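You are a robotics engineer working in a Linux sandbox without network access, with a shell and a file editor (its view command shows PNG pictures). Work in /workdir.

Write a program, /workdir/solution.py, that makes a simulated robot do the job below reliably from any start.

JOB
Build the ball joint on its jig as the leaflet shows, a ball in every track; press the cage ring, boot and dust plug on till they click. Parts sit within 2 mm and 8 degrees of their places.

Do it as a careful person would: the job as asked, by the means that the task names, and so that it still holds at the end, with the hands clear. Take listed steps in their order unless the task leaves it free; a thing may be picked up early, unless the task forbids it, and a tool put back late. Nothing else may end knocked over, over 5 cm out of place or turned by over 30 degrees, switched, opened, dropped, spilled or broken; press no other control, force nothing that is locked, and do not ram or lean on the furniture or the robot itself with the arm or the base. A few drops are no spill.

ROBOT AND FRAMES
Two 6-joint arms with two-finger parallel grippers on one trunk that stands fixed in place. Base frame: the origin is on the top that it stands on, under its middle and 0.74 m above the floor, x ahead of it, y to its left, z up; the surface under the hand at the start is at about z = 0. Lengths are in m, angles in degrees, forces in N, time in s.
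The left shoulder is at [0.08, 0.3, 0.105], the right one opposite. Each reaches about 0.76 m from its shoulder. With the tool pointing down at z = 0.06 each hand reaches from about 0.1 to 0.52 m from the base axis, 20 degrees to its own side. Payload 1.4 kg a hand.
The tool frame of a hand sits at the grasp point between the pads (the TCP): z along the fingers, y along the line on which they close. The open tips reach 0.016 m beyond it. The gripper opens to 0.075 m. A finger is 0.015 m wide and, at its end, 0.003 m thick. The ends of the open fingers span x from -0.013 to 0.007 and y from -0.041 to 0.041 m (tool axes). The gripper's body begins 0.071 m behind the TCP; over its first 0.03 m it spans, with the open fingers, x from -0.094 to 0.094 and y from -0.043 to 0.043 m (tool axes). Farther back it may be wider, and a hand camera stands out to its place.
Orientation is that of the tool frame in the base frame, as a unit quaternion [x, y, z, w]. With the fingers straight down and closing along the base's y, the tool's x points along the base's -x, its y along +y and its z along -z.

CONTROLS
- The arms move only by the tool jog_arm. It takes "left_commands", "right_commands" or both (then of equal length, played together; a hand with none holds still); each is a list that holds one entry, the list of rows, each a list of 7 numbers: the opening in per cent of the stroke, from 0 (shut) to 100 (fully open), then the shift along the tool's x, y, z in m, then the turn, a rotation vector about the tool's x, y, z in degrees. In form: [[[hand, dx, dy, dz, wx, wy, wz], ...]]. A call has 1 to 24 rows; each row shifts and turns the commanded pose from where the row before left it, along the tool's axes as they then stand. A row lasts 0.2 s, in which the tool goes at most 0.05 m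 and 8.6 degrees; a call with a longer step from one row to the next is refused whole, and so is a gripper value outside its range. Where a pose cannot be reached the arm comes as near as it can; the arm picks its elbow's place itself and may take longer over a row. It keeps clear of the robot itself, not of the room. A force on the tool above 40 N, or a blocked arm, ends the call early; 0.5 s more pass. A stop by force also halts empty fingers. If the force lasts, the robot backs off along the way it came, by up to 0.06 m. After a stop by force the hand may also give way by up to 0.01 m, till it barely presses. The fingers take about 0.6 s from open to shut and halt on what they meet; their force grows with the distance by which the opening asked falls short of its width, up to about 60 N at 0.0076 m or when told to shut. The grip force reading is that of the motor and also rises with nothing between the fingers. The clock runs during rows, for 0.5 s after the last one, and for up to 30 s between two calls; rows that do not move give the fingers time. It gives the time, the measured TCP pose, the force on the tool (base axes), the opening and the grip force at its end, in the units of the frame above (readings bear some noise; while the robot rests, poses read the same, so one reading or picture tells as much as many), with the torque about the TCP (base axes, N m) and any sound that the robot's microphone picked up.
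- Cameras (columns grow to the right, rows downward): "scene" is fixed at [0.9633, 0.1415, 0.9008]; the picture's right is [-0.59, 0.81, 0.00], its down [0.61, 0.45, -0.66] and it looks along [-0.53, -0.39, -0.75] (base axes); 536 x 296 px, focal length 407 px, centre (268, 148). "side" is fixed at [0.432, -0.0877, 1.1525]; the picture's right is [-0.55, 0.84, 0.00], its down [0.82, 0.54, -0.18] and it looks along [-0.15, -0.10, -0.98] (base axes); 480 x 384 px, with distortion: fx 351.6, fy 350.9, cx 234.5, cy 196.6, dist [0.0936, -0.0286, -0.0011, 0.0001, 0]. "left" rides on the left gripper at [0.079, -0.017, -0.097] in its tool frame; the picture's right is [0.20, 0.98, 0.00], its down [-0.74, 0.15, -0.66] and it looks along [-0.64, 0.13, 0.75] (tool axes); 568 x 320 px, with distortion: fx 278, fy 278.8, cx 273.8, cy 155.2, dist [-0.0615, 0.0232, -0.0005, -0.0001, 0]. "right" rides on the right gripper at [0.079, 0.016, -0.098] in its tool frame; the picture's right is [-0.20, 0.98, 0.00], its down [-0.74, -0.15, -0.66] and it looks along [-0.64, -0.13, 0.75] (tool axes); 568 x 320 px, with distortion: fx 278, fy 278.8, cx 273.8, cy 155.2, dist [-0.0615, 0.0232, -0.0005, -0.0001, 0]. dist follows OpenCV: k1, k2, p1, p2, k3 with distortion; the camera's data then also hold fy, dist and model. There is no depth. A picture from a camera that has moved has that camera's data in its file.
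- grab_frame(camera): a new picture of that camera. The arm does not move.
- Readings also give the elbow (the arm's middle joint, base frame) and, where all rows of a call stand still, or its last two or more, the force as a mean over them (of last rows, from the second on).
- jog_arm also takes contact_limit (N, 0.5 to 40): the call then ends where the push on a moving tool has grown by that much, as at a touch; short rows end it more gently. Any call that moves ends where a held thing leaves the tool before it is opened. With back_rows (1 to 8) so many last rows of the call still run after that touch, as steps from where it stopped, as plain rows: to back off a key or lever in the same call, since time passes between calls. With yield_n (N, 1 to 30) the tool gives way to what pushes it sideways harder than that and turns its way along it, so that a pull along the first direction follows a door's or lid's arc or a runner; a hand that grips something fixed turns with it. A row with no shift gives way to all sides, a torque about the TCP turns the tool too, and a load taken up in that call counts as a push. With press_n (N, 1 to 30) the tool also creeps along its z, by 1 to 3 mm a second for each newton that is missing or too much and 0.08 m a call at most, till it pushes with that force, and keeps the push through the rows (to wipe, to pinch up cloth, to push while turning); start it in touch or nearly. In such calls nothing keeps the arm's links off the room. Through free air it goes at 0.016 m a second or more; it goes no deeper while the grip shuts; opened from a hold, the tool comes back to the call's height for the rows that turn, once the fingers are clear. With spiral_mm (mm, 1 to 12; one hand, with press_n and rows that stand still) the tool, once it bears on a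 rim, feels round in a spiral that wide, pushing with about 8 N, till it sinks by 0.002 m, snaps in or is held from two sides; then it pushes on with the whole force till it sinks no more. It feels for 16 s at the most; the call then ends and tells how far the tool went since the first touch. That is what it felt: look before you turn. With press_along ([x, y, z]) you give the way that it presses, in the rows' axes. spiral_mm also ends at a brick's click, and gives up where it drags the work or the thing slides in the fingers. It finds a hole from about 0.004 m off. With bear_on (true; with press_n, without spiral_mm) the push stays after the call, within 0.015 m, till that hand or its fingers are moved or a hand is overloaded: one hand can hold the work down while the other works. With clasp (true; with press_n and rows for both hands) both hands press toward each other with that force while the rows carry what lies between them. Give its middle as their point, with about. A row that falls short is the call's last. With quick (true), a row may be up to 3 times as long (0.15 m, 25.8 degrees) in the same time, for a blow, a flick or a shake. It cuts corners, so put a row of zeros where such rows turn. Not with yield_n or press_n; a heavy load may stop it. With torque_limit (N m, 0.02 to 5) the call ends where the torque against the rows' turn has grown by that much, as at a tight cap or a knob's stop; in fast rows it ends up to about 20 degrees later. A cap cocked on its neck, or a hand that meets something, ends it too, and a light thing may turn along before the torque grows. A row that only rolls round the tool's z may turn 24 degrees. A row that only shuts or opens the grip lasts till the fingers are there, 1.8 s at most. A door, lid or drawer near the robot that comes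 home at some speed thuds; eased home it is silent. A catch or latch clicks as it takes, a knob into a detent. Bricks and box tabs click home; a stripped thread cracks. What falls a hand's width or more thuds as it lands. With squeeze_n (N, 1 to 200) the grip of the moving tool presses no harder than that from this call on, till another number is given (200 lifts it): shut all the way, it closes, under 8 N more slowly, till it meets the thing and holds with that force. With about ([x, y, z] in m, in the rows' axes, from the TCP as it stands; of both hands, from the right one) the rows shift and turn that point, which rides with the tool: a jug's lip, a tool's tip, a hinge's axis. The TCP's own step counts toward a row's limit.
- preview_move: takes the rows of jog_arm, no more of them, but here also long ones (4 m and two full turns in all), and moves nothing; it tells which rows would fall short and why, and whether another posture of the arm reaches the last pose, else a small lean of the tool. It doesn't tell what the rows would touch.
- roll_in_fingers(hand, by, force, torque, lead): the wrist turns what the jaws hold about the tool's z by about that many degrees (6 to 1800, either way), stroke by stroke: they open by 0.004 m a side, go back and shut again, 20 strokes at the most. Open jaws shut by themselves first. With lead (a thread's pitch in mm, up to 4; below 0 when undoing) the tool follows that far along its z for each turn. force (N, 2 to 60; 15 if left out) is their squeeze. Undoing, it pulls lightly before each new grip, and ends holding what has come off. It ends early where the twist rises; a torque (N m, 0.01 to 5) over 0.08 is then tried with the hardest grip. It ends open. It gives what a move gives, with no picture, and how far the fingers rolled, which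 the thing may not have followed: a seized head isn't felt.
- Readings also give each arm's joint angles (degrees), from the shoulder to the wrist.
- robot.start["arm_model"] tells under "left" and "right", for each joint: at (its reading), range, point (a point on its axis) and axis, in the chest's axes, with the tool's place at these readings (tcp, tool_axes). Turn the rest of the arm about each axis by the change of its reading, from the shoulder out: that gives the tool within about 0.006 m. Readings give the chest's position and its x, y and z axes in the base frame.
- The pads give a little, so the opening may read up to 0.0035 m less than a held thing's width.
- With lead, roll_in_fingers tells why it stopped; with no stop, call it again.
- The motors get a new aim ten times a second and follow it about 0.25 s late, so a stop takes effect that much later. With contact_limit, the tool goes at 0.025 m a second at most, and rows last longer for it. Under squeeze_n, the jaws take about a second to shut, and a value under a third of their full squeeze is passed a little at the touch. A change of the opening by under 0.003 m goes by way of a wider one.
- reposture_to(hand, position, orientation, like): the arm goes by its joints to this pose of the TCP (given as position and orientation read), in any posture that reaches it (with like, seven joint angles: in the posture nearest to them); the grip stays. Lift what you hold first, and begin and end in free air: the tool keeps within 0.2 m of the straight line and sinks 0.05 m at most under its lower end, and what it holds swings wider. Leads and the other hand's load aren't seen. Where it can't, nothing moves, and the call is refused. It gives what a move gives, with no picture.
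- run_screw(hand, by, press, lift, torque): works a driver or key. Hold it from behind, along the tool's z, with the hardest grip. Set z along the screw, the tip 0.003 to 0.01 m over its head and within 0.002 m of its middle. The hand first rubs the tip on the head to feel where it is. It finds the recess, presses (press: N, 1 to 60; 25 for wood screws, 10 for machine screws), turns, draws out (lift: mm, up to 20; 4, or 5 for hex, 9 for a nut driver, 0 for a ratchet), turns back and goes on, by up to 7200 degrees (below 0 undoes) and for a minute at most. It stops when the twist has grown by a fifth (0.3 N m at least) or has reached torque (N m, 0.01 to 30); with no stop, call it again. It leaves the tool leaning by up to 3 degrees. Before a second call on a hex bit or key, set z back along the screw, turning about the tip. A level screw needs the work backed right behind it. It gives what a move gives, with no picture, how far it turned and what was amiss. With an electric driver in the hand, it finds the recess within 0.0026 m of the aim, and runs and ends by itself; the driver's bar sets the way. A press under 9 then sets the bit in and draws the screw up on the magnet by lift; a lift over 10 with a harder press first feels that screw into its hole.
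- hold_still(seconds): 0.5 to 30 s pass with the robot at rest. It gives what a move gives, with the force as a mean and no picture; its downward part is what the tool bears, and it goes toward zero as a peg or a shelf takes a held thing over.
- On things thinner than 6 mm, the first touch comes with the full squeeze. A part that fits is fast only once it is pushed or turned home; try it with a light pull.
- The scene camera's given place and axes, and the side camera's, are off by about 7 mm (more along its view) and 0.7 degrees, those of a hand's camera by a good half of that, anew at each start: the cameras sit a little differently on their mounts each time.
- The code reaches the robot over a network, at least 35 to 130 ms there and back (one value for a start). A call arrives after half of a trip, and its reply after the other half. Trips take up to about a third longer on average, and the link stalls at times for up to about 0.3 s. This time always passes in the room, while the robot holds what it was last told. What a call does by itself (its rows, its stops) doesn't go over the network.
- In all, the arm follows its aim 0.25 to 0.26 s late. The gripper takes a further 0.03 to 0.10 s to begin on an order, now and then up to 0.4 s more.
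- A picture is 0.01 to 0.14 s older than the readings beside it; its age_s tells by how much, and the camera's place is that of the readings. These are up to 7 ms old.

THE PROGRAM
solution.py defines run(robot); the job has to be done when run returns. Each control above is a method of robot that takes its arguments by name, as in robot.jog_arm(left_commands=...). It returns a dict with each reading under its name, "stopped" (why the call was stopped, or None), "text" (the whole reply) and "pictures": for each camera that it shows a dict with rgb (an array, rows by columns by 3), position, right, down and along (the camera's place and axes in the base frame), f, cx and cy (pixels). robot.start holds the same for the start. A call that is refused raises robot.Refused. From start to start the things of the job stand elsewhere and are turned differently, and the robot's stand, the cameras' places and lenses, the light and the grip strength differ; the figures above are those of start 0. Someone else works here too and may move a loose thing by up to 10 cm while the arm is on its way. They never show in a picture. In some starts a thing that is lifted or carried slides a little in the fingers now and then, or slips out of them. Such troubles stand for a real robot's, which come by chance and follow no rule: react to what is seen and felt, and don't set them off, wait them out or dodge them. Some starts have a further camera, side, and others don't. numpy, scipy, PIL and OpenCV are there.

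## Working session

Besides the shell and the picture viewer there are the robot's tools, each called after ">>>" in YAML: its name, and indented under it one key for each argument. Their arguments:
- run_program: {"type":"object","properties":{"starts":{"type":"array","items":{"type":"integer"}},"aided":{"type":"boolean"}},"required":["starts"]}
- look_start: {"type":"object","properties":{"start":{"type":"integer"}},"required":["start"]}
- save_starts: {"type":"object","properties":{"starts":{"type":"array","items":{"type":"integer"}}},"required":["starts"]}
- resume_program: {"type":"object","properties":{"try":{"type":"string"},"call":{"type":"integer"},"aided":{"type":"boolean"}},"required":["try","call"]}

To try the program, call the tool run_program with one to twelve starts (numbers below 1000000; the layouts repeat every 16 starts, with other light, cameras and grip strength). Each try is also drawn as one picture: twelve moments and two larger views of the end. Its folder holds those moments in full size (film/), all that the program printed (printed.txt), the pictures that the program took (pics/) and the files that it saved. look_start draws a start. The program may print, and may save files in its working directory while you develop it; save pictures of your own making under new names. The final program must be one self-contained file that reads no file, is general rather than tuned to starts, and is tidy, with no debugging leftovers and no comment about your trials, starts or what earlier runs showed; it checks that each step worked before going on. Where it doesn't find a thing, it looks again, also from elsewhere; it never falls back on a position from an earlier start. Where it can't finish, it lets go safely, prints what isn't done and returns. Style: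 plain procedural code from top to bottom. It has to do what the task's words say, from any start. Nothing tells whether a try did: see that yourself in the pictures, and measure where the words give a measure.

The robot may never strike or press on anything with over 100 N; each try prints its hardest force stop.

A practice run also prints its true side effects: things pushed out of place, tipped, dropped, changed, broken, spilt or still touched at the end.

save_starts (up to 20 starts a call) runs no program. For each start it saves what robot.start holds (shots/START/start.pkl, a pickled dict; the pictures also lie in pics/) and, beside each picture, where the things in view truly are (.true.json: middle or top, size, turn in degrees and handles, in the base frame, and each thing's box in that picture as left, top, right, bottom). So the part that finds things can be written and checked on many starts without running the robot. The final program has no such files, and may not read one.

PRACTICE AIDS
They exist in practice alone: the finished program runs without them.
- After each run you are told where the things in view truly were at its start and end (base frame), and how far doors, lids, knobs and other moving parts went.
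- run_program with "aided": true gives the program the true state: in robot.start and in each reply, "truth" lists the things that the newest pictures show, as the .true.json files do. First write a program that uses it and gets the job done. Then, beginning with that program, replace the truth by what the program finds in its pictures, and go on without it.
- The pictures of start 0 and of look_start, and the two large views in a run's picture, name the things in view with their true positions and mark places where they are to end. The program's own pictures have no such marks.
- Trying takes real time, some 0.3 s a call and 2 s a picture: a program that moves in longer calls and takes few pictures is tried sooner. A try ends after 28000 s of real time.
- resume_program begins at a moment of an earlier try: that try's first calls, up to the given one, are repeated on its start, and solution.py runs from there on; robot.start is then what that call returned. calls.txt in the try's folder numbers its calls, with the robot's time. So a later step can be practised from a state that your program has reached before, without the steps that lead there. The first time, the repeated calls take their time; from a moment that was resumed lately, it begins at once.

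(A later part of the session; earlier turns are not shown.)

```bash
cd /workdir && cat src/p04*.py src/p05*.py
```

```text
# ---------------------------------------------------------------- fitting shapes to pictures
#
# A view holds a picture, its lens and the camera's pose; a hand camera's view also holds the tool's
# pose and opening. A thing is a dict with a kind and a pose in the base frame.

def make_view(picture, camera=None):
    if camera is None:
        camera = shift(*picture["position"])
        camera[:3, :3] = Rotation.from_matrix(np.array([picture["right"], picture["down"], picture["along"]]).T).as_matrix()
    rgb = np.ascontiguousarray(picture["rgb"][..., :3])
    tones = np.sqrt(cv2.GaussianBlur(rgb.astype(np.float32), (0, 0), 0.6) + 8) * 16
    gx, gy = cv2.Sobel(tones, -1, 1, 0) / 8, cv2.Sobel(tones, -1, 0, 1) / 8
    energy = (gx * gx + gy * gy).sum(2)
    grain = np.dstack([(gx * gx - gy * gy).sum(2), 2 * (gx * gy).sum(2)]) / (energy + 16)[..., None]
    lens = np.array([[picture["f"], 0, picture["cx"]], [0, picture.get("fy", picture["f"]), picture["cy"]], [0, 0, 1]], float)
    return {"rgb": rgb, "tones": tones, "energy": energy, "grain": grain, "camera": camera, "lens": lens,
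            "distortion": np.array(picture.get("dist", np.zeros(5)), float), "fingers": np.zeros(rgb.shape[:2], bool)}


def project(view, points):
    """Pixels of points in the base frame; far outside the picture for those behind or beside the camera."""
    local = (np.asarray(points) - view["camera"][:3, 3]) @ view["camera"][:3, :3]
    depth = np.maximum(local[..., 2], 1e-3)
    x, y = np.clip(local[..., 0] / depth, -3, 3), np.clip(local[..., 1] / depth, -3, 3)
    k1, k2, p1, p2, k3 = view["distortion"]
    r2 = np.minimum(x * x + y * y, 1.8)
    gain = 1 + r2 * (k1 + r2 * (k2 + r2 * k3))
    u = x * gain + 2 * p1 * x * y + p2 * (r2 + 2 * x * x)
    v = y * gain + p1 * (r2 + 2 * y * y) + 2 * p2 * x * y
    return np.stack([u, v], -1) * view["lens"][[0, 1], [0, 1]] + view["lens"][:2, 2]


def rays(view, pixels):
    flat = cv2.undistortPoints(np.asarray(pixels, float).reshape(-1, 1, 2), view["lens"], view["distortion"])[:, 0]
    along = np.c_[flat, np.ones(len(flat))] @ view["camera"][:3, :3].T
    return along / np.linalg.norm(along, axis=1, keepdims=True)


def on_level(view, pixels, z):
    """Where the pixels' rays meet the height z."""
    along, eye = rays(view, pixels), view["camera"][:3, 3]
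    return eye + along * ((z - eye[2]) / np.minimum(along[:, 2], -1e-3))[:, None]


def sample(image, pixels, smooth=cv2.INTER_LINEAR):
    """Values of an image at pixels given as a table or a grid; 0 outside."""
    grid = np.asarray(pixels, np.float32)
    if grid.ndim == 2:
        return sample(image, grid[:, None], smooth)[:, 0] if len(grid) else np.zeros((0,) + image.shape[2:])
    return cv2.remap(image, grid[..., 0], grid[..., 1], smooth)


def in_picture(view, pixels, border=3):
    return ((pixels >= border) & (pixels <= np.array(view["rgb"].shape[1::-1]) - 1 - border)).all(-1)


def behind_fingers(points, eye, opening, grow=1.2):
    """Which points, given like the eye in the tool frame, the gripper hides."""
    eye, span = eye / MM, (points - eye) / MM
    first = np.clip((14 - eye[0]) / np.minimum(span[:, 0], -1e-6), 0, 1)
    last = np.clip((16 + grow - eye[2]) / np.maximum(span[:, 2], 1e-6), first, 1)
    along = first[:, None] + (last - first)[:, None] * np.linspace(0, 1, 40)
    x, y, z = (eye[i] + along * span[:, i:i + 1] for i in range(3))
    out = abs(y) - opening / MM / 2
    finger = (out > -grow) & (out < np.interp(z, [-53, -10.8, 15.8], [25.5, 7.4, 2.6]) + grow) & (z < 15.9 + grow)
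    finger &= (x < 6 + grow) & (x > -7.3 - 0.86 * (15.8 - z) - 1.5 * grow)
    return (finger | (z < -56) & (x < 14.1) & (abs(y) < 78)).any(1)


def finger_mask(view):
    height, width = view["rgb"].shape[:2]
    pixels = np.dstack(np.meshgrid(np.arange(1, width + 2, 3.0), np.arange(1, height + 2, 3.0)))
    to_tool, eye = inverse(view["tool"]), view["camera"][:3, 3]
    covered = behind_fingers(apply(to_tool, eye + rays(view, pixels)), apply(to_tool, eye), view["opening"])
    return np.kron(covered.reshape(pixels.shape[:2]), np.ones((3, 3), bool))[:height, :width]


def behind_thing(points, eye, thing):
    """Which points a thing hides from the eye."""
    form, to_thing = SHAPES[thing["kind"]], inverse(thing["pose"])
    start = apply(to_thing, points)
    along = apply(to_thing, eye) - start
    along /= np.linalg.norm(along, axis=1, keepdims=True)
    to_middle = [0, 0, form["height"] / 2] - start
    nearest = (to_middle * along).sum(1)
    chord = form["radius"] ** 2 + form["height"] ** 2 / 4 - (to_middle ** 2).sum(1) + nearest ** 2
    half = np.sqrt(np.maximum(chord, 0))
    near = (chord > 0) & (nearest + half > 0)
    first = np.maximum(nearest - half, 1.5 * MM)[near, None]
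    steps = first + ((nearest + half)[near, None] - first) * np.linspace(0, 1, 44) ** 1.4
    x, y, z = ((start[near, i:i + 1] + steps * along[near, i:i + 1]) / MM for i in range(3))
    hidden = np.zeros(len(points), bool)
    hidden[near] = form["solid"](x, y, z).any(1)
    return hidden


def in_sight(view, points, things):
    """Which points lie in the picture and are hidden neither by the gripper nor by the things."""
    eye = view["camera"][:3, 3]
    seen = in_picture(view, project(view, points))
    if "tool" in view:
        to_tool = inverse(view["tool"])
        seen[seen] = ~behind_fingers(apply(to_tool, points[seen]), apply(to_tool, eye), view["opening"])
    for thing in things:
        seen[seen] = ~behind_thing(points[seen], eye, thing)
    return seen


def seen_edges(view, thing, others=(), fixed=()):
    """Visible edges of a thing and of those fixed to it, in the thing's frame."""
    eye, to_thing, found = view["camera"][:3, 3], inverse(thing["pose"]), []
    for member in [thing, *fixed]:
        edges = outline(member["kind"], apply(inverse(member["pose"]), eye))
        edges = edges[in_sight(view, apply(member["pose"], edges[:, :3]), [thing, *fixed, *others])]
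        relative = to_thing @ member["pose"]
        found.append(np.c_[apply(relative, edges[:, :3]), edges[:, 3:] @ relative[:3, :3].T])
    return np.vstack(found)


def edge_pixels(view, pose, edges):
    """Pixels of edge points and the edges' normals there."""
    pixels = project(view, apply(pose, edges[:, :3]))
    along = project(view, apply(pose, edges[:, :3] + 1e-4 * edges[:, 3:])) - pixels
    return pixels, along[:, ::-1] * [-1, 1] / (np.linalg.norm(along, axis=1, keepdims=True) + 1e-12)


def doubled(normals):
    return np.c_[normals[:, 0] ** 2 - normals[:, 1] ** 2, 2 * normals[:, 0] * normals[:, 1]].astype(np.float32)


def agreement(view, pose, edges):
    """How well the picture's edges follow the given ones: 1 at best, about 0 by chance."""
    pixels, normals = edge_pixels(view, pose, edges)
    return float((sample(view["grain"], pixels) * doubled(normals)).sum() / (len(edges) + 4))


def agreement_map(view, pose, edges, reach, grain=None):
    """The agreement for every shift in the picture by up to reach pixels."""
    pixels, normals = edge_pixels(view, pose, edges)
    low = np.floor(pixels.min(0)).astype(int) - 3
    size = np.ceil(pixels.max(0)).astype(int) + 4 - low
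    stencil = np.zeros((size[1], size[0], 2), np.float32)
    cells = np.round(pixels).astype(int) - low
    np.add.at(stencil, (cells[:, 1], cells[:, 0]), doubled(normals))
    window = cv2.warpAffine(view["grain"] if grain is None else grain, np.c_[np.eye(2), reach - low].astype(float),
                            tuple(int(v) for v in size + 2 * reach), flags=cv2.INTER_NEAREST)
    return cv2.matchTemplate(window, cv2.GaussianBlur(stencil, (0, 0), 0.9), cv2.TM_CCORR) / (len(edges) + 4)


def edge_offsets(view, pixels, normals, reach):
    """Distance along each normal to the nearest clear edge, and a weight for it."""
    steps = np.arange(-reach - 1, reach + 1.01, 0.5)
    across = pixels[:, None] + steps[None, :, None] * normals[:, None]
    sideways = (normals[:, ::-1] * [1, -1])[:, None]
    profile = sum(sample(view["tones"], across + k * sideways, cv2.INTER_CUBIC) for k in (-1, 0, 1)) / 3
    profile = profile ** 2 / (2 * profile.mean((1, 2), keepdims=True) + 1)
    slope = np.linalg.norm(profile[:, 2:] - profile[:, :-2], axis=2)
    before, here, after, steps = slope[:, :-2], slope[:, 1:-1], slope[:, 2:], steps[2:-2]
    merit = np.where((here >= before) & (here > after), np.sqrt(here) * np.exp(-(steps / reach) ** 2), 0)
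    best = np.arange(len(pixels)), merit.argmax(1)
    fine = 0.25 * (before[best] - after[best]) / np.minimum(before[best] - 2 * here[best] + after[best], -1e-6)
    found = (merit[best] > 0) & in_picture(view, pixels, reach + 2)
    return np.where(found, steps[best[1]] + fine, 0), found * here[best] ** 2 / (here[best] ** 2 + 36)


def pixel_slopes(view, pose, points):
    """Change of the points' pixels with a small step of the pose: (points, 2, 6)."""
    pixels = project(view, apply(pose, points))
    return np.stack([project(view, apply(pose @ step_to_pose(step), points)) - pixels for step in np.eye(6) * 1e-6], -1) * 1e6


def refine(view, pose, edges, guess, covariance, reaches=(3, 2.5, 2, 1.5, 1.5)):
    """Pull the pose onto the picture's edges. Also gives what the picture alone says: information and pull."""
    stiffness = np.linalg.inv(covariance)
    for reach in reaches:
        pixels, normals = edge_pixels(view, pose, edges)
        offsets, weights = edge_offsets(view, pixels, normals, reach)
        slopes = (pixel_slopes(view, pose, edges[:, :3]) * normals[:, :, None]).sum(1)
        weights = weights / 0.3 ** 2 * min(1.0, 60 / max(weights.sum(), 1))
        away, step = pose_to_step(inverse(guess) @ pose), np.zeros(6)
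        for _ in range(5):
            robust = weights / (1 + ((offsets - slopes @ step) / (reach / 3.5)) ** 2)
            information, pull = slopes.T @ (robust[:, None] * slopes), slopes.T @ (robust * offsets)
            step = np.linalg.solve(information + stiffness, pull - stiffness @ away)
        pose = pose @ step_to_pose(step)
    return pose, information, pull - information @ step


def locate(view, thing, covariance, others=(), fixed=(), variants=None):
    """Fit a thing near its pose, which is uncertain by the covariance (in the thing's own frame).

    The search also starts from each variant, a pose relative to the thing's. Gives the best fit with its
    score, or None if too little of the thing is in sight.
    """
    guess, form = thing["pose"], SHAPES[thing["kind"]]
    middle = np.array([[0, 0, form["height"] / 2]])
    grain = view["grain"] * ~view["fingers"][..., None] if thing.get("place") != "hand" else view["grain"]

    def edges_at(pose):
        carried = [dict(member, pose=pose @ inverse(guess) @ member["pose"]) for member in fixed]
        return seen_edges(view, dict(thing, pose=pose), others, carried)

    starts = []
    for variant in [np.eye(4)] if variants is None else variants:
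        pose = guess @ variant
        edges = edges_at(pose)
        if len(edges) < 12:
            continue
        slopes = pixel_slopes(view, guess, middle)[0]
        scatter = slopes @ covariance @ slopes.T + 0.5 * np.eye(2)
        reach = int(np.clip(3 * np.sqrt(np.linalg.eigvalsh(scatter)[1]), 2, 110))
        shifts = np.dstack(np.meshgrid(*[np.arange(-reach, reach + 1.0)] * 2))
        surprise = (shifts @ np.linalg.inv(scatter) * shifts).sum(2)
        merit = agreement_map(view, pose, edges, reach, grain) - 0.006 * surprise
        moved = shifts.reshape(-1, 2)[merit.argmax()]
        target, gain = project(view, apply(guess, middle))[0] + moved, covariance @ slopes.T @ np.linalg.inv(scatter)
        step = gain @ moved
        for _ in range(3):
            step = step + gain @ (target - project(view, apply(guess @ step_to_pose(step), middle))[0])
        starts.append((merit.max(), guess @ step_to_pose(step) @ variant, guess @ variant))
    best = None
    for _, pose, origin in sorted(starts, key=lambda start: -start[0])[:3]:
        for reaches in ((4, 3, 3), (2.5, 2, 1.5, 1.5)):
            edges = edges_at(pose)
            if len(edges) < 12:
                break
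            to_origin = adjoint(inverse(origin) @ guess)
            pose, information, pull = refine(view, pose, edges, origin, to_origin @ covariance @ to_origin.T, reaches)
        else:
            fit = {"pose": pose, "information": information, "pull": pull, "edges": edges, "points": len(edges),
                   "score": agreement(view, pose, edges)}
            if best is None or fit["score"] > best["score"]:
                best = fit
    return best


def adjoint(pose):
    """Matrix that carries a small step from a pose's own frame into its parent's."""
    matrix, (x, y, z) = np.kron(np.eye(2), pose[:3, :3]), pose[:3, 3]
    matrix[:3, 3:] = np.array([[0, -z, y], [z, 0, -x], [-y, x, 0]]) @ pose[:3, :3]
    return matrix


def headings(kind, step=6 * DEG):
    """Variants that try every heading in which a shape looks different."""
    period = SHAPES[kind]["period"]
    return list(turn("z", np.arange(-period / 2, period / 2 - 1e-6, step))) if period else None


# ---------------------------------------------------------------- correcting the arms' readings
#
# One Kalman filter holds, for each arm, the error of each joint reading (a lasting offset, a passing
# one and the play) and the error of its camera's mount, and besides these the jig's place.

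MOUNTS = {"left": (78.56, -16.32, -97.38, -34.35, -27.97, 74.69), "right": (78.65, 16.21, -98.46, -29.52, -36.22, 96.81)}
FIRST_ERROR = {"left": 0, "right": 24}
JIG_PLACE = slice(48, 51)
OFFSET_SPREAD = np.array([1.0, 1.0, 1.2, 2.5, 2.5, 3.5]) * DEG
PASSING_SPREAD = np.array([0.13, 0.15, 0.17, 0.25, 0.35, 0.2]) * DEG
PLAY = np.array([0.04, 0.03, 0.03, 0.08, 0.1, 0.03]) * DEG


def errors_of(hand, group):
    """Where an arm's offsets (0), passing offsets (1), play (2) or mount error (3) lie in the filter's state."""
    return slice(FIRST_ERROR[hand] + 6 * group, FIRST_ERROR[hand] + 6 * group + 6)


def start_filter(job):
    job["state"] = np.r_[np.tile(np.r_[np.zeros(12), PLAY, np.zeros(6)], 2), np.zeros(3)]
    arm = np.r_[OFFSET_SPREAD, PASSING_SPREAD, np.full(6, 0.08 * DEG), np.full(3, 4 * MM), np.full(3, 0.25 * DEG)]
    job["covariance"] = np.diag(np.r_[arm, arm, 15 * MM, 15 * MM, 3 * DEG] ** 2)


def joint_errors(job, hand, state=None, slack=None):
    state = job["state"] if state is None else state
    slack = job[hand]["slack"] if slack is None else slack
    return state[errors_of(hand, 0)] + state[errors_of(hand, 1)] - state[errors_of(hand, 2)] * slack


def true_joints(job, hand, state=None):
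    return job[hand]["joints"] + joint_errors(job, hand, state)


def true_tool(job, hand, state=None):
    return tool_pose(hand, true_joints(job, hand, state))


def mount(job, hand, state=None):
    """The camera's pose in the tool frame."""
    error = (job["state"] if state is None else state)[errors_of(hand, 3)]
    return step_to_pose(np.array(MOUNTS[hand]) * np.r_[[MM] * 3, [DEG] * 3] + np.r_[error[:3], 0, 0, 0]) @ step_to_pose(np.r_[0, 0, 0, error[3:]])


def jig_pose(job, state=None):
    x, y, heading = (job["state"] if state is None else state)[JIG_PLACE]
    return shift(x, y) @ turn("z", heading)


def let_drift(job, hand, travel):
    """The passing offsets are forgotten as the joints travel."""
    kept = np.exp(-(travel + 0.3 * travel.max()) / (25 * DEG))
    scale = np.ones(len(job["state"]))
    scale[errors_of(hand, 1)] = kept
    job["state"] = job["state"] * scale
    job["covariance"] = job["covariance"] * np.outer(scale, scale)
    job["covariance"][errors_of(hand, 1), errors_of(hand, 1)] += np.diag((1 - kept ** 2) * PASSING_SPREAD ** 2)


def state_slopes(relative, state):
    """Change of a pose, given as a function of the filter's state, with that state."""
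    back = inverse(relative(state))
    return np.array([pose_to_step(back @ relative(state + step)) for step in np.eye(len(state)) * 1e-6]).T * 1e6


def seen_by(job, hand, placed):
    """A thing's pose in the camera's frame as a function of the state; placed gives it in the base frame."""
    return lambda state: inverse(true_tool(job, hand, state) @ mount(job, hand, state)) @ placed(state)


def uncertainty(job, relative):
    slopes = state_slopes(relative, job["state"])
    return slopes @ job["covariance"] @ slopes.T


def learn(job, view, fit, relative, floor):
    """Take a fit into the filter; floor is the covariance of what no picture can tell better."""
    measured = inverse(view["camera"]) @ fit["pose"]
    soften = np.linalg.inv(np.eye(6) + fit["information"] @ floor)
    information, pull = soften @ fit["information"], soften @ fit["pull"]
    before, state, stiffness = job["state"], job["state"], np.linalg.inv(job["covariance"])
    for _ in range(3):
        slopes = state_slopes(relative, state)
        miss = pose_to_step(inverse(measured) @ relative(state))
        total = stiffness + slopes.T @ information @ slopes
        state = state + np.linalg.solve(total, slopes.T @ (pull - information @ miss) - stiffness @ (state - before))
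    job["state"], job["covariance"] = state, np.linalg.inv(total)
    place_view(job, view)


def place_view(job, view):
    """Give a hand camera's view, taken in the arm's present posture, its best known pose."""
    view["joints"], view["tool"] = true_joints(job, view["hand"]), true_tool(job, view["hand"])
    view["camera"] = view["tool"] @ mount(job, view["hand"])


def look(job, hand):
    """A new view from a hand's camera."""
    reply = job["robot"].grab_frame(camera=hand)
    job["heard"] += str(reply.get("heard") or "")
    view = make_view(reply["pictures"][hand], np.eye(4))
    view.update(hand=hand, opening=job[hand]["opening"])
    place_view(job, view)
    view["fingers"] = finger_mask(view)
    return view


def learn_mount(job, hand):
    """Find where the camera truly sits from the open fingers in its picture."""
    view = look(job, hand)
    tool, edges, best = view["tool"], finger_edges(hand, view["opening"]), (-1.0, None)
    for depth in np.arange(-12, 13, 3) * MM:
        pose = shift(*(view["camera"][:3, 2] * depth)) @ tool
        merit = agreement_map(view, pose, edges, 36)
        row, column = np.unravel_index(merit.argmax(), merit.shape)
        aside = view["camera"][:3, :2] @ [column - 36, row - 36] * (0.112 + depth) / view["lens"][0, 0]
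        if merit.max() > best[0]:
            best = merit.max(), shift(*aside) @ pose

    def relative(state):
        return inverse(mount(job, hand, state))
    pose, information, pull = refine(view, best[1], edges, tool, uncertainty(job, relative), (5, 4, 3, 2, 1.5, 1.5))
    if agreement(view, pose, edges) < 0.5:
        return False
    learn(job, view, {"pose": pose, "information": information, "pull": pull}, relative, spread(0.15, 0.1))
    return True
```

```bash
cd /workdir && cat src/p06*.py src/p07*.py
```

```text
# ---------------------------------------------------------------- moving an arm
#
# A joint follows its command like a spring with friction. So each command leads the wanted angle by
# the friction in the direction of travel, by what the wanted push bends the joint, and by a bias that
# is learnt from where the joint came to rest.

FRICTION = np.array([0.3, 0.62, 0.47, 0.6, 0.52, 0.42]) * DEG
STIFFNESS = np.array([80.0, 80.0, 80.0, 10.0, 10.0, 10.0])
WEIGHTS = {"outer race": 4.2, "inner race": 2.0, "boot": 0.8}
FAST, GENTLE, SLOW = 0.04, 0.02, 0.008


def read_joints(hand, reply):
    pose = tool_pose(hand, np.delete(reply[hand + "_joint angles"], 2) * DEG)
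    pose[:3, 3] = reply[hand + "_position"]
    return joints_for(hand, pose)


def start_arms(job):
    for hand in SIDE:
        joints = read_joints(hand, job["robot"].start)
        job[hand] = {"joints": joints, "command": joints, "bias": np.zeros(6), "slack": np.zeros(6), "lead": np.zeros(6),
                     "grip": 100.0, "held": None, "parked": False, "barred": np.full((1, 6), 9.0)}
    take_readings(job, job["robot"].start)


def take_readings(job, reply):
    job["heard"] += str(reply.get("heard") or "")
    for hand in SIDE:
        arm, joints = job[hand], read_joints(hand, reply)
        travel = joints - arm["joints"]
        let_drift(job, hand, abs(travel))
        arm.update(joints=joints, slack=np.clip(arm["slack"] + travel / (0.15 * DEG), -1, 1), opening=reply[hand + "_opening"])


def jacobian(hand, joints):
    """Motion of the tool (shift and turn in base axes) with each joint."""
    poses = tool_pose(hand, joints + np.vstack([np.zeros(6), np.eye(6) * 1e-6]))
    turns = Rotation.from_matrix(poses[1:, :3, :3] @ poses[0, :3, :3].T).as_rotvec()
    return np.c_[poses[1:, :3, 3] - poses[0, :3, 3], turns].T * 1e6


def weight(hand, joints, thing):
    """The wrench with which the tool holds a thing up."""
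    if thing is None or not thing["borne"]:
        return np.zeros(6)
    force = np.array([0, 0, WEIGHTS.get(thing["kind"], 0.0)])
    return np.r_[force, np.cross(tool_pose(hand, joints)[:3, :3] @ thing["in_tool"][:3, 3], force)]


def filled(corners, step=3 * DEG):
    """Postures at short steps along joint angles from corner to corner."""
    return np.vstack([np.linspace(a, b, int(abs(b - a).max() / step) + 2)[:-1] for a, b in zip(corners, corners[1:])] + [corners[-1]])


def rows_through(job, hand, stops):
    """The robot's rows that lead from the first of these commanded postures through the others."""
    poses = tool_pose(hand, np.array(stops))
    steps = [pose_to_step(inverse(a) @ b) for a, b in zip(poses, poses[1:])]
    return [[float(v) for v in np.r_[job[hand]["grip"], step[:3], step[3:] / DEG]] for step in steps]


def bar(job, hand, joints):
    """Remember a posture that the robot will not take."""
    job[hand]["barred"] = np.vstack([job[hand]["barred"], joints])


def robot_allows(job, hand, corners):
    """Ask the robot whether it would go this way, for it keeps clear of itself by rules of its own."""
    arm, path = job[hand], filled(corners, DEG)
    stops = path[np.linspace(0, len(path) - 1, 25).astype(int)[1:]]
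    rows = rows_through(job, hand, np.vstack([arm["command"], stops - joint_errors(job, hand) + arm["bias"]]))
    try:
        text = job["robot"].preview_move(**{hand + "_commands": [rows]})["text"]
    except job["robot"].Refused:
        return False
    short = re.search(r"fall short: row (\d+)", text)
    if short:
        bar(job, hand, stops[[int(short.group(1)) - 1] + [-1] * ("no clear posture" in text)])
    return not short


def send_commands(job, hand, stretches, pace, rest=0):
    """Lead the arm's command through stretches of joint angles."""
    arm, stops = job[hand], [job[hand]["command"]]
    for stretch in stretches:
        dense = filled(np.vstack([stops[-1], stretch]), 1.5 * DEG)
        poses = tool_pose(hand, dense)
        turned = Rotation.from_matrix(poses[1:, :3, :3] @ poses[:-1, :3, :3].transpose(0, 2, 1)).magnitude()
        turned = np.maximum(turned, abs(np.diff(dense, axis=0)).max(1)) / min(8 * DEG, 5 * pace)
        effort = np.r_[0, np.cumsum(np.maximum(np.linalg.norm(np.diff(poses[:, :3, 3], axis=0), axis=1) / pace, turned))]
        marks = np.linspace(0, effort[-1], int(effort[-1]) + 2)[1:]
        stops += list(np.array([np.interp(marks, effort, angles) for angles in dense.T]).T)
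    stops += [stops[-1]] * rest
    rows = rows_through(job, hand, stops)
    for first in range(0, len(rows), 24):
        reply = job["robot"].jog_arm(**{hand + "_commands": [rows[first:first + 24]]})
        take_readings(job, reply)
        arm["command"] = stops[min(first + 24, len(rows))]
        if "out of reach" in reply["text"]:
            bar(job, hand, arm["command"] + joint_errors(job, hand))
        if reply["stopped"] or "out of reach" in reply["text"]:
            arm.update(command=arm["joints"] + arm["bias"], lead=np.zeros(6))
            raise Mishap("the %s arm was stopped (%s)" % (hand, reply["stopped"] or "out of reach"))


def follow(job, hand, path, pace, push=None):
    """Go along a path of true joint angles; in touch with something, push is the force with which to bear down on it."""
    arm = job[hand]
    lead, furthest, commands = arm["lead"].copy(), true_joints(job, hand), []
    for joints in path:
        moves = abs(joints - furthest) > 0.06 * DEG
        lead, furthest = np.where(moves, np.sign(joints - furthest), lead), np.where(moves, joints, furthest)
        errors = joint_errors(job, hand, slack=np.where(abs(lead) == 1, lead, arm["slack"]))
        wrench = weight(hand, joints, arm["held"]) - [0, 0, push or 0, 0, 0, 0]
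        commands.append(joints - errors + arm["bias"] + FRICTION * lead + jacobian(hand, joints).T @ wrench / STIFFNESS)
        if len(commands) == 1:
            take_up = arm["command"] + 0.8 * FRICTION * (lead - arm["lead"])
    before = arm["joints"]
    send_commands(job, hand, [take_up, commands] if len(path) > 1 else [commands], pace)
    moved = abs(arm["joints"] - before) > 0.08 * DEG
    arm["lead"], arm["slack"] = lead, np.where(moved & (len(path) > 1) & (abs(lead) == 1), lead, arm["slack"])
    if push is None:
        miss = path[-1] - true_joints(job, hand)
        arm["bias"] = arm["bias"] + np.where(moved, 0.35, np.where(miss * lead > 0, 0.7, 0)) * miss


def straight_path(hand, start, end):
    """Joint angles along the straight way between two tool poses."""
    step = pose_to_step(inverse(start) @ end)
    count = int(max(np.linalg.norm(step[:3]) / (6 * MM), np.linalg.norm(step[3:]) / (4 * DEG))) + 1
    return joints_for(hand, np.array([start @ step_to_pose(step * k / count) for k in range(1, count + 1)]))


def set_grip(job, hand, opening):
    job[hand]["grip"] = float(np.clip(opening / STROKE * 100, 0, 100))
    send_commands(job, hand, [], SLOW, rest=1)


def settle(job, hand, pose, tolerance=0.6 * MM, tries=5):
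    """Correct what is left between the tool and a pose near by, in free air."""
    for _ in range(tries):
        joints, tool = true_joints(job, hand), true_tool(job, hand)
        miss = pose[:3, 3] - tool[:3, 3]
        turned = np.linalg.norm(pose_to_step(inverse(tool) @ pose)[3:]) > 0.6 * DEG
        if not turned and np.linalg.norm(miss * [1, 1, 0.5]) < tolerance:
            return
        if turned:
            joints = joints_for(hand, pose)
        else:
            joints[:3] += np.linalg.solve(jacobian(hand, joints)[:3, :3], miss)
        if joint_room(joints) < 0:
            raise Mishap("a pose is out of the %s arm's reach" % hand)
        follow(job, hand, [joints], SLOW)


# ---------------------------------------------------------------- keeping clear of things
#
# The chart is a grid over the bench, square to the jig, that marks where bare bench has been seen.
# Whatever else lies in front of the jig or beside it counts as low clutter. Whatever lies behind it
# counts as a leaflet, whose face leans back from the last bare place, and then comes the wall.

CELL, CHART_SIZE = 0.004, 401
LEAFLET_LINE, WALL_LINE, LEAFLET_SLOPE = 0.17, 0.47, 1.75
CLUTTER, BOOT_HIGH = 0.04, 0.075
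LEVELS = np.array([CLUTTER, BOOT_HIGH, 0.11, 0.15, 0.19, 0.23, 0.275, 2.0])
MARGIN = 0.012
OTHER_ARM, LEAFLET_AND_WALL, BODY, BARRED = 2, slice(3, 5), slice(6, 9), 9


def start_chart(job):
    steps = (np.arange(CHART_SIZE) - CHART_SIZE // 2) * CELL
    local = np.dstack([*np.meshgrid(steps, steps, indexing="ij"), np.zeros((CHART_SIZE, CHART_SIZE))])
    job["chart"] = {"local": local, "bare": np.zeros((CHART_SIZE, CHART_SIZE), bool)}
    chart_obstacles(job)


def chart_obstacles(job):
    """For each level, the distance of each cell from what may stand that high; below 0 inside."""
    chart = job["chart"]
    depth, clear, points = chart["local"][..., 0], chart["bare"].copy(), apply(jig_pose(job), chart["local"])[..., :2]
    for thing in standing(job):
        clear |= np.linalg.norm(points - thing["pose"][:2, 3], axis=2) < SHAPES[thing["kind"]]["radius"] + 8 * MM
    covered = ndimage.binary_opening(~clear, np.ones((3, 3)), border_value=1)
    by_arms = np.min([np.linalg.norm(points - shoulder(hand)[:2], axis=2) for hand in SIDE], 0) < 0.11
    wide = ndimage.binary_opening(covered & (depth > LEAFLET_LINE) & ~by_arms, np.ones((12, 5)))
    front = np.where(wide, depth, np.inf).min(0)
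    leaflet = np.where((depth >= front) & ~by_arms, np.clip((depth - front) * LEAFLET_SLOPE, CLUTTER + MM, 0.27), 0)
    boots = [thing for thing in job["things"] if thing["kind"] == "boot"]
    high = covered & ((np.linalg.norm(chart["local"], axis=2) > 0.5) | (not boots))
    for boot in boots:
        high |= (np.linalg.norm(points - boot["pose"][:2, 3], axis=2) < 0.145) & (boot["place"] == "bench")
    tall = np.where(depth > WALL_LINE, 2.0, leaflet)
    layers = [covered] + [tall > below for below in LEVELS[:-1]] + [high]
    chart["distances"] = np.dstack([cv2.distanceTransform(np.uint8(~layer), cv2.DIST_L2, 5).clip(0, 999)
                                    - cv2.distanceTransform(np.uint8(layer), cv2.DIST_L2, 5) for layer in layers]) * CELL


def chart_cells(job, points):
    cells = np.round(apply(inverse(jig_pose(job)), points)[..., :2] / CELL).astype(int) + CHART_SIZE // 2
    return tuple(np.moveaxis(np.clip(cells, 0, CHART_SIZE - 1), -1, 0))


def standing(job):
    return [thing for thing in job["things"] if thing["place"] != "hand"]


def upright_distance(aside, above):
    """Distance from an upright body, given how far a point is beside it and above it."""
    return np.hypot(np.maximum(aside, 0), np.maximum(above, 0)) + np.minimum(np.maximum(aside, above), 0)


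def load_spheres(thing):
    """Spheres in the tool frame that enclose a held thing."""
    if thing is None:
        return None
    spheres, bottom = [], 0.0
    for _, _, radius, top in SHAPES[thing["kind"]]["hull"]:
        size = min(radius, (top - bottom) / 2)
        count = int(np.ceil(np.pi * (radius - size) / size)) + 1
        angles = np.arange(count) * 2 * np.pi / count
        spheres += [((radius - size) * np.cos(a), (radius - size) * np.sin(a), (top + bottom) / 2, size * 1.15) for a in angles]
        bottom = top
    return np.c_[apply(thing["in_tool"], np.array(spheres)[:, :3]), np.array(spheres)[:, 3]]


def gaps(job, hand, joints, opening, held=None, skip=()):
    """Clearance of each posture (rows) from each obstacle (columns).

    The columns: charted clutter, the room that moved things may take up, the other arm, the leaflet,
    the wall, the bench, three for the robot's own body, the barred postures, and each known thing.
    """
    middles, radii, link = arm_spheres(hand, joints, opening, load_spheres(held))
    heights, outer = middles[..., 2], link > 0

    def from_spheres(others, sizes, which):
        between = np.linalg.norm(middles[:, which, None] - others[..., None, :, :], axis=3)
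        return (between - radii[which, None] - sizes).min((1, 2))

    def from_cylinders(cylinders):
        x, y, radius, top = np.array(cylinders).T
        aside = np.hypot(middles[:, outer, :1] - x, middles[:, outer, 1:2] - y) - radius
        return (upright_distance(aside, heights[:, outer, None] - top) - radii[outer, None]).min((1, 2))

    if "chart" in job:
        aside = job["chart"]["distances"][chart_cells(job, middles)]
        apart = upright_distance(aside, heights[..., None] - np.r_[LEVELS, BOOT_HIGH]) - radii[:, None]
        columns = [apart[:, outer, 0].min(1), np.minimum(apart[..., -1], heights - radii - CLUTTER)[:, outer].min(1),
                   apart[:, :, 1:-2].min((1, 2)), apart[..., -2].min(1)]
    else:
        columns = [(heights - radii - BOOT_HIGH)[:, outer].min(1)] * 2 + [np.ones(len(heights))] * 2
    other = OTHER[hand]
    other_middles, other_radii, _ = arm_spheres(other, true_joints(job, other), job[other]["opening"])
    pole = beads((0, 0, 60, 32), (-200, 0, 560, 45), 16)
    columns.insert(OTHER_ARM, from_spheres(other_middles[0], other_radii + (0.01 if "calibrated" in job[other] else 0.02), link >= 0))
    columns += [(heights - radii).min(1) + MARGIN,
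                from_spheres(pole[:, :3], pole[:, 3], link >= 0),
                from_spheres(middles[:, link == 0], radii[link == 0] - MARGIN, link == 3),
                from_cylinders([(0, 0, 0.055, 0.055)] + [(*shoulder(side)[:2], 0.052, 0.15) for side in SIDE]),
                np.linalg.norm((np.atleast_2d(joints)[:, None] - job[hand]["barred"]) * [1, 1, 1, 0.6, 0.6, 0.3], axis=2).min(1) / 4 - 0.015]
    for thing in standing(job):
        if not any(thing is skipped for skipped in skip):
            hull = SHAPES[thing["kind"]]["hull"]
            columns.append(from_cylinders(np.c_[apply(thing["pose"], hull[:, :3] * [1, 1, 0])[:, :2], hull[:, 2], hull[:, 3] + thing["pose"][2, 3]]))
    return np.array(columns).T


def is_clear(job, hand, corners):
    """Whether a route keeps its margin, or at least gains room from its two ends on."""
    path = filled(corners)
    if joint_room(path).min() < min(DEG, joint_room(path[[0, -1]]).min() - 1e-6):
        return False
    room = gaps(job, hand, path, job[hand]["opening"], job[hand]["held"])
    gone = np.r_[0, np.cumsum(np.linalg.norm(np.diff(tool_pose(hand, path)[:, :3, 3], axis=0), axis=1))][:, None]
    gain = np.where(np.arange(room.shape[1]) < 2, 0.25, np.where(room[0] < -0.02, 0.0, 0.06))
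    return bool((room >= np.minimum(MARGIN, np.minimum(room[0] + gain * gone, room[-1] + gain * (gone[-1] - gone)) - 2 * MM)).all())


def raised(hand, joints, height):
    """Posture with the tool at least that high, drawn toward the shoulder as far as that takes."""
    pose = tool_pose(hand, joints)
    inward = np.r_[(shoulder(hand) - pose[:3, 3])[:2], 0]
    for part in np.arange(0, 0.5, 0.05):
        lifted = joints_for(hand, shift(*(inward * part + [0, 0, max(height - pose[2, 3], 0)])) @ pose)
        if joint_room(lifted) > 2 * DEG:
            return lifted
    return joints


def routes(job, hand, goal, effort):
    """Corners of ways from the arm's posture to the goal, the plainer ones first."""
    start = true_joints(job, hand)
    yield [start, goal]
    for height in (0.06, 0.075, 0.09, 0.11, 0.13, 0.15, 0.17):
        yield [start, raised(hand, start, height), raised(hand, goal, height), goal]
    ends = [raised(hand, joints, tool_pose(hand, joints)[2, 3] + 0.04) for joints in (start, goal)]
    bank = job[hand]["bank"]
    detour = (abs(bank - start) + abs(bank - goal)) @ [2, 1.5, 1.5, 1, 1, 0.4]
    for k, via in enumerate(bank[np.argsort(detour * job["dice"].uniform(1, 1.5, len(bank)))[:effort]]):
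        yield [start, *ends[:1][:k % 2], via, *ends[1:][:k // 2 % 2], goal]


def travel(job, hand, goal, pace=FAST, effort=150, onward=()):
    """Move to a posture by a clear way, if the robot can then go on through the onward postures; else False."""
    for corners in routes(job, hand, goal, effort):
        if is_clear(job, hand, corners):
            if robot_allows(job, hand, [*corners, *onward]):
                for start, end in zip(corners, corners[1:]):
                    if abs(end - start).max() > 1e-6:
                        follow(job, hand, filled([start, end])[1:], pace)
                return True
            if gaps(job, hand, np.array([goal, *onward]), 0.0)[:, BARRED].min() < 0:
                break
    return False


def posture_bank(job, hand, count=9000):
    """Many postures with the hand well above the bench, to look from and to pass through."""
    radius, bearing, height, heading, pitch = job["dice"].uniform(
        [0.12, -np.pi, 0.085, -110 * DEG, -25 * DEG], [0.52, np.pi, 0.21, 110 * DEG, 25 * DEG], (count, 5)).T
    poses = pointing(bearing + heading, pitch)
    poses[:, :3, 3] = np.c_[shoulder(hand)[:2] + radius[:, None] * np.c_[np.cos(bearing), np.sin(bearing)], height]
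    joints = joints_for(hand, poses)
    return joints[joint_room(joints) > 7 * DEG]
```

```bash
cd /workdir && cat src/p08*.py
```

```text
# ---------------------------------------------------------------- finding the jig

NEARLY_SHUT = 0.003
JIG_FLOOR = spread(0.15, 0.12)


def bird_view(view, image, corner, size, z, cell):
    """An image of the view as seen from above at the height z; rows run along x, columns along y."""
    x, y = np.meshgrid(corner[0] + np.arange(size[0]) * cell, corner[1] + np.arange(size[1]) * cell, indexing="ij")
    return sample(image, project(view, np.dstack([x, y, np.full(x.shape, z)])))


def peaks(scores, count, apart):
    """Cells of the highest local maxima."""
    cells = np.argwhere((scores == ndimage.maximum_filter(scores, apart)) & (scores > 0))
    return cells[np.argsort(-scores[tuple(cells.T)])[:count]]


def blue_plates(views):
    """Poses, up to a quarter turn, at which the views show something like the jig's blue plate; best first."""
    corner, cell, seen = np.array([-0.3, -0.7]), 0.004, 0
    for view in views:
        red, green, blue = cv2.split(view["rgb"].astype(np.float32))
        seen = seen + bird_view(view, np.float32((blue > 1.35 * red) & (blue > 1.1 * green) & (blue > 45)), corner, (300, 350), 0.01, cell)
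    x, y = np.meshgrid(*[np.arange(-28, 29) * cell] * 2, indexing="ij")
    angles, scores = np.arange(0, 90, 5) * DEG, []
    for a in angles:
        edge = np.maximum(abs(x * np.cos(a) + y * np.sin(a)), abs(y * np.cos(a) - x * np.sin(a)))
        plate, middle, round_it = (edge < 0.059) & (np.hypot(x, y) > 0.043), np.hypot(x, y) < 0.03, (edge > 0.064) & (edge < 0.085)
        scores.append(cv2.filter2D(seen, -1, np.float32(plate / plate.sum() - 0.7 * middle / middle.sum() - round_it / round_it.sum())))
    best, which = np.max(scores, 0), np.argmax(scores, 0)
    poses = [shift(*(corner + found * cell)) @ turn("z", angles[which[tuple(found)]])
             for found in peaks(best, 4, 61) if best[tuple(found)] > 0.12]
    return [pose for pose in poses if min(np.linalg.norm(pose[:3, 3] - shoulder(hand)) for hand in SIDE) < 0.6]


def label_contrast(view, pose):
    """How much less blue the plate is where its label belongs than on the opposite side."""
    strip = np.array([(x, y, 10) for x in (-52, -50, -48) for y in range(-26, 27, 4)]) * MM
    shares = []
    for points in (apply(pose, strip), apply(pose, strip * [-1, 1, 1])):
        points = points[in_sight(view, points, [{"kind": "jig", "pose": pose}])]
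        red, _, blue = sample(view["rgb"], project(view, points)).astype(float).T
        shares.append(np.mean(blue > 1.35 * red + 8) if len(points) > 8 else 0.5)
    return shares[1] - shares[0]


def refresh(job):
    """Bring the things' poses up to date; they are kept relative to the jig, or to the tool that holds them."""
    for thing in job["things"]:
        thing["pose"] = true_tool(job, thing["hand"]) @ thing["in_tool"] if thing["place"] == "hand" else jig_pose(job) @ thing["from_jig"]


def set_pose(job, thing, pose):
    thing.update(pose=pose, from_jig=inverse(jig_pose(job)) @ pose)
    return thing


def sightings(job, hand, postures, points):
    """Which points each posture's camera has in its picture beside the shut fingers, their distances and steepness."""
    cameras = tool_pose(hand, postures) @ mount(job, hand)
    offsets = points - cameras[:, None, :3, 3]
    lens = job[hand]["lens"]
    pixels = project(lens, offsets @ cameras[:, :3, :3])
    distances = np.linalg.norm(offsets, axis=2)
    seen = in_picture(lens, pixels, 16) & (sample(lens["blind"], pixels, cv2.INTER_NEAREST) == 0)
    return seen, distances, -offsets[..., 2] / distances


def go_to_best(job, hand, postures, merits, tries=25):
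    """Move to the best of the postures that is free and can be reached."""
    order = np.argsort(-merits)[:400]
    order = order[merits[order] > 0]
    if len(order):
        free = gaps(job, hand, postures[order], job[hand]["opening"], job[hand]["held"]).min(1) > MARGIN
        for index in order[free][:tries]:
            if travel(job, hand, postures[index], effort=20):
                return True
    return False


def jig_merits(job, hand, postures, pose):
    """How well each posture shows a jig at this pose."""
    marks = np.array([(x, y, 10) for x in (-62, 0, 62) for y in (-62, 0, 62)] + [(0, 0, 50)]) * MM
    seen, distances, steepness = sightings(job, hand, postures, apply(pose, marks))
    return seen.mean(1) ** 4 * np.minimum(steepness[:, 4], 0.8) / np.maximum(distances[:, 4], 0.2)


def check_jig(job, hand, view=None, variants=None):
    """Correct the readings by the jig, with what is mounted on it, in a picture."""
    view = look(job, hand) if view is None else view
    refresh(job)
    jig, relative = job["things"][0], seen_by(job, hand, lambda state: jig_pose(job, state))
    mounted = [thing for thing in job["things"][1:] if thing["place"] == "jig"]
    others = [thing for thing in job["things"] if thing["place"] != "jig"]
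    fit = locate(view, jig, uncertainty(job, relative) + JIG_FLOOR, others, mounted, variants)
    note(job, "jig", view, fit)
    if fit is None or fit["score"] < 0.5 or fit["points"] < 60:
        return False
    learn(job, view, fit, relative, JIG_FLOOR)
    refresh(job)
    return True


def recognise_jig(job, hand):
    """Look for the jig in a new picture of this hand and take its place into the filter."""
    view, best = look(job, hand), (0.0, None)
    for rough in blue_plates([view]):
        for quarter in turn("z", np.arange(2) * np.pi / 2):
            fit = locate(view, {"kind": "jig", "pose": rough @ quarter}, spread((5, 5, 10), (3, 3, 4)), variants=list(turn("z", np.arange(-6, 7, 3) * DEG)))
            if fit is not None and fit["score"] > 0.58 and fit["points"] > 200:
                contrast = label_contrast(view, fit["pose"])
                note(job, "recognise %.2f" % contrast, view, fit)
                if abs(contrast) > 0.3 and fit["score"] + abs(contrast) > best[0]:
                    best = fit["score"] + abs(contrast), fit["pose"] @ turn("z", np.pi * (contrast < 0))
    if best[1] is None:
        return False
    job["state"][JIG_PLACE] = best[1][0, 3], best[1][1, 3], yaw_of(best[1])
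    job["things"] = [{"kind": "jig", "place": "jig", "from_jig": np.eye(4)}]
    return check_jig(job, hand, view, list(turn("z", np.arange(-4, 5, 2) * DEG)))


def wake(job, hand):
    """Get an arm ready for use: find its camera's mount and shut the fingers, so that they hide little."""
    arm = job[hand]
    if "bank" in arm:
        return
    set_grip(job, hand, STROKE)
    if not any(learn_mount(job, hand) for _ in range(2)):
        print("the %s camera did not find its fingers; going on with its nominal place" % hand)
    set_grip(job, hand, NEARLY_SHUT)
    view = look(job, hand)
    arm["lens"] = dict(view, camera=np.eye(4), blind=cv2.dilate(np.uint8(view["fingers"]), np.ones((15, 15))))
    arm["bank"] = posture_bank(job, hand)
    arm["novelty"] = np.ones(len(arm["bank"]))


def tucked_postures(job, hand):
    """Postures drawn in toward the shoulder along the arm's present bearing, which are safe before anything is known."""
    now = true_tool(job, hand)[:3, 3]
    bearing, poses = np.arctan2(*(now - shoulder(hand))[1::-1]), []
    for radius in (0.14, 0.17, 0.2, 0.24):
        for heading in np.arange(-110, 111, 10) * DEG:
            for pitch in np.arange(-30, 21, 10) * DEG:
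                place = shoulder(hand)[:2] + radius * np.array([np.cos(bearing), np.sin(bearing)])
                poses.append(shift(*place, 0.16) @ pointing(bearing + heading, pitch))
    postures = joints_for(hand, np.array(poses))
    return postures[(joint_room(postures) > 5 * DEG) & (postures[:, 1] > -35 * DEG)]


def find_jig(job):
    """Find the jig roughly with the fixed cameras, then closely with a hand; else look all round with both."""
    robot = job["robot"]
    fixed = [name for name in robot.start["pictures"] if name not in SIDE]
    pictures = [robot.start["pictures"][name] for name in fixed]
    for attempt in range(3):
        places = blue_plates([make_view(picture) for picture in pictures])
        if attempt:
            places += [shift(x, y) for x, y in ((0.3, 0.0), (0.28, 0.25), (0.28, -0.25), (0.45, 0.12), (0.45, -0.12))]
        for place in places:
            hands = sorted(SIDE, key=lambda hand: np.linalg.norm(place[:3, 3] - shoulder(hand)))
            for hand in hands[:1 + min(attempt, 1)]:
                wake(job, hand)
                postures = tucked_postures(job, hand)
                merits = jig_merits(job, hand, postures, place) * job["dice"].uniform(1, 1 + attempt, len(postures))
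                if go_to_best(job, hand, postures, merits + 1e-6) and recognise_jig(job, hand):
                    return hand
        pictures = [robot.grab_frame(camera=name)["pictures"][name] for name in fixed]
    raise Trouble("the jig was not found")


def posture_distances(postures, joints):
    return np.linalg.norm((postures - joints) * [1, 1, 1, 1, 1, 0.6], axis=1)


def calibrate(job, hand, count=5):
    """Look at the jig from postures that differ much, till the arm's errors are known; gives the views."""
    wake(job, hand)
    arm, views, looked_from = job[hand], [], []
    for _ in range(2 * count):
        novelty = np.ones(len(arm["bank"]))
        for earlier in looked_from:
            novelty = np.minimum(novelty, posture_distances(arm["bank"], earlier) / 1.5)
        if not go_to_best(job, hand, arm["bank"], novelty * np.sqrt(jig_merits(job, hand, arm["bank"], jig_pose(job)))):
            break
        looked_from.append(true_joints(job, hand))
        view = look(job, hand)
        if check_jig(job, hand, view, list(turn("z", np.arange(-6, 7, 3) * DEG)) if len(views) < 2 else None):
            views.append((view, inverse(jig_pose(job))))
        if len(views) == count:
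            break
    if len(views) < 2:
        raise Trouble("the %s camera could not make out the jig" % hand)
    arm["calibrated"] = True
    return [dict(view, camera=jig_pose(job) @ to_jig @ view["camera"], tool=jig_pose(job) @ to_jig @ view["tool"]) for view, to_jig in views]


def note(job, what, view, fit):
    if "note" in job:
        job["note"](what, view, fit)
```

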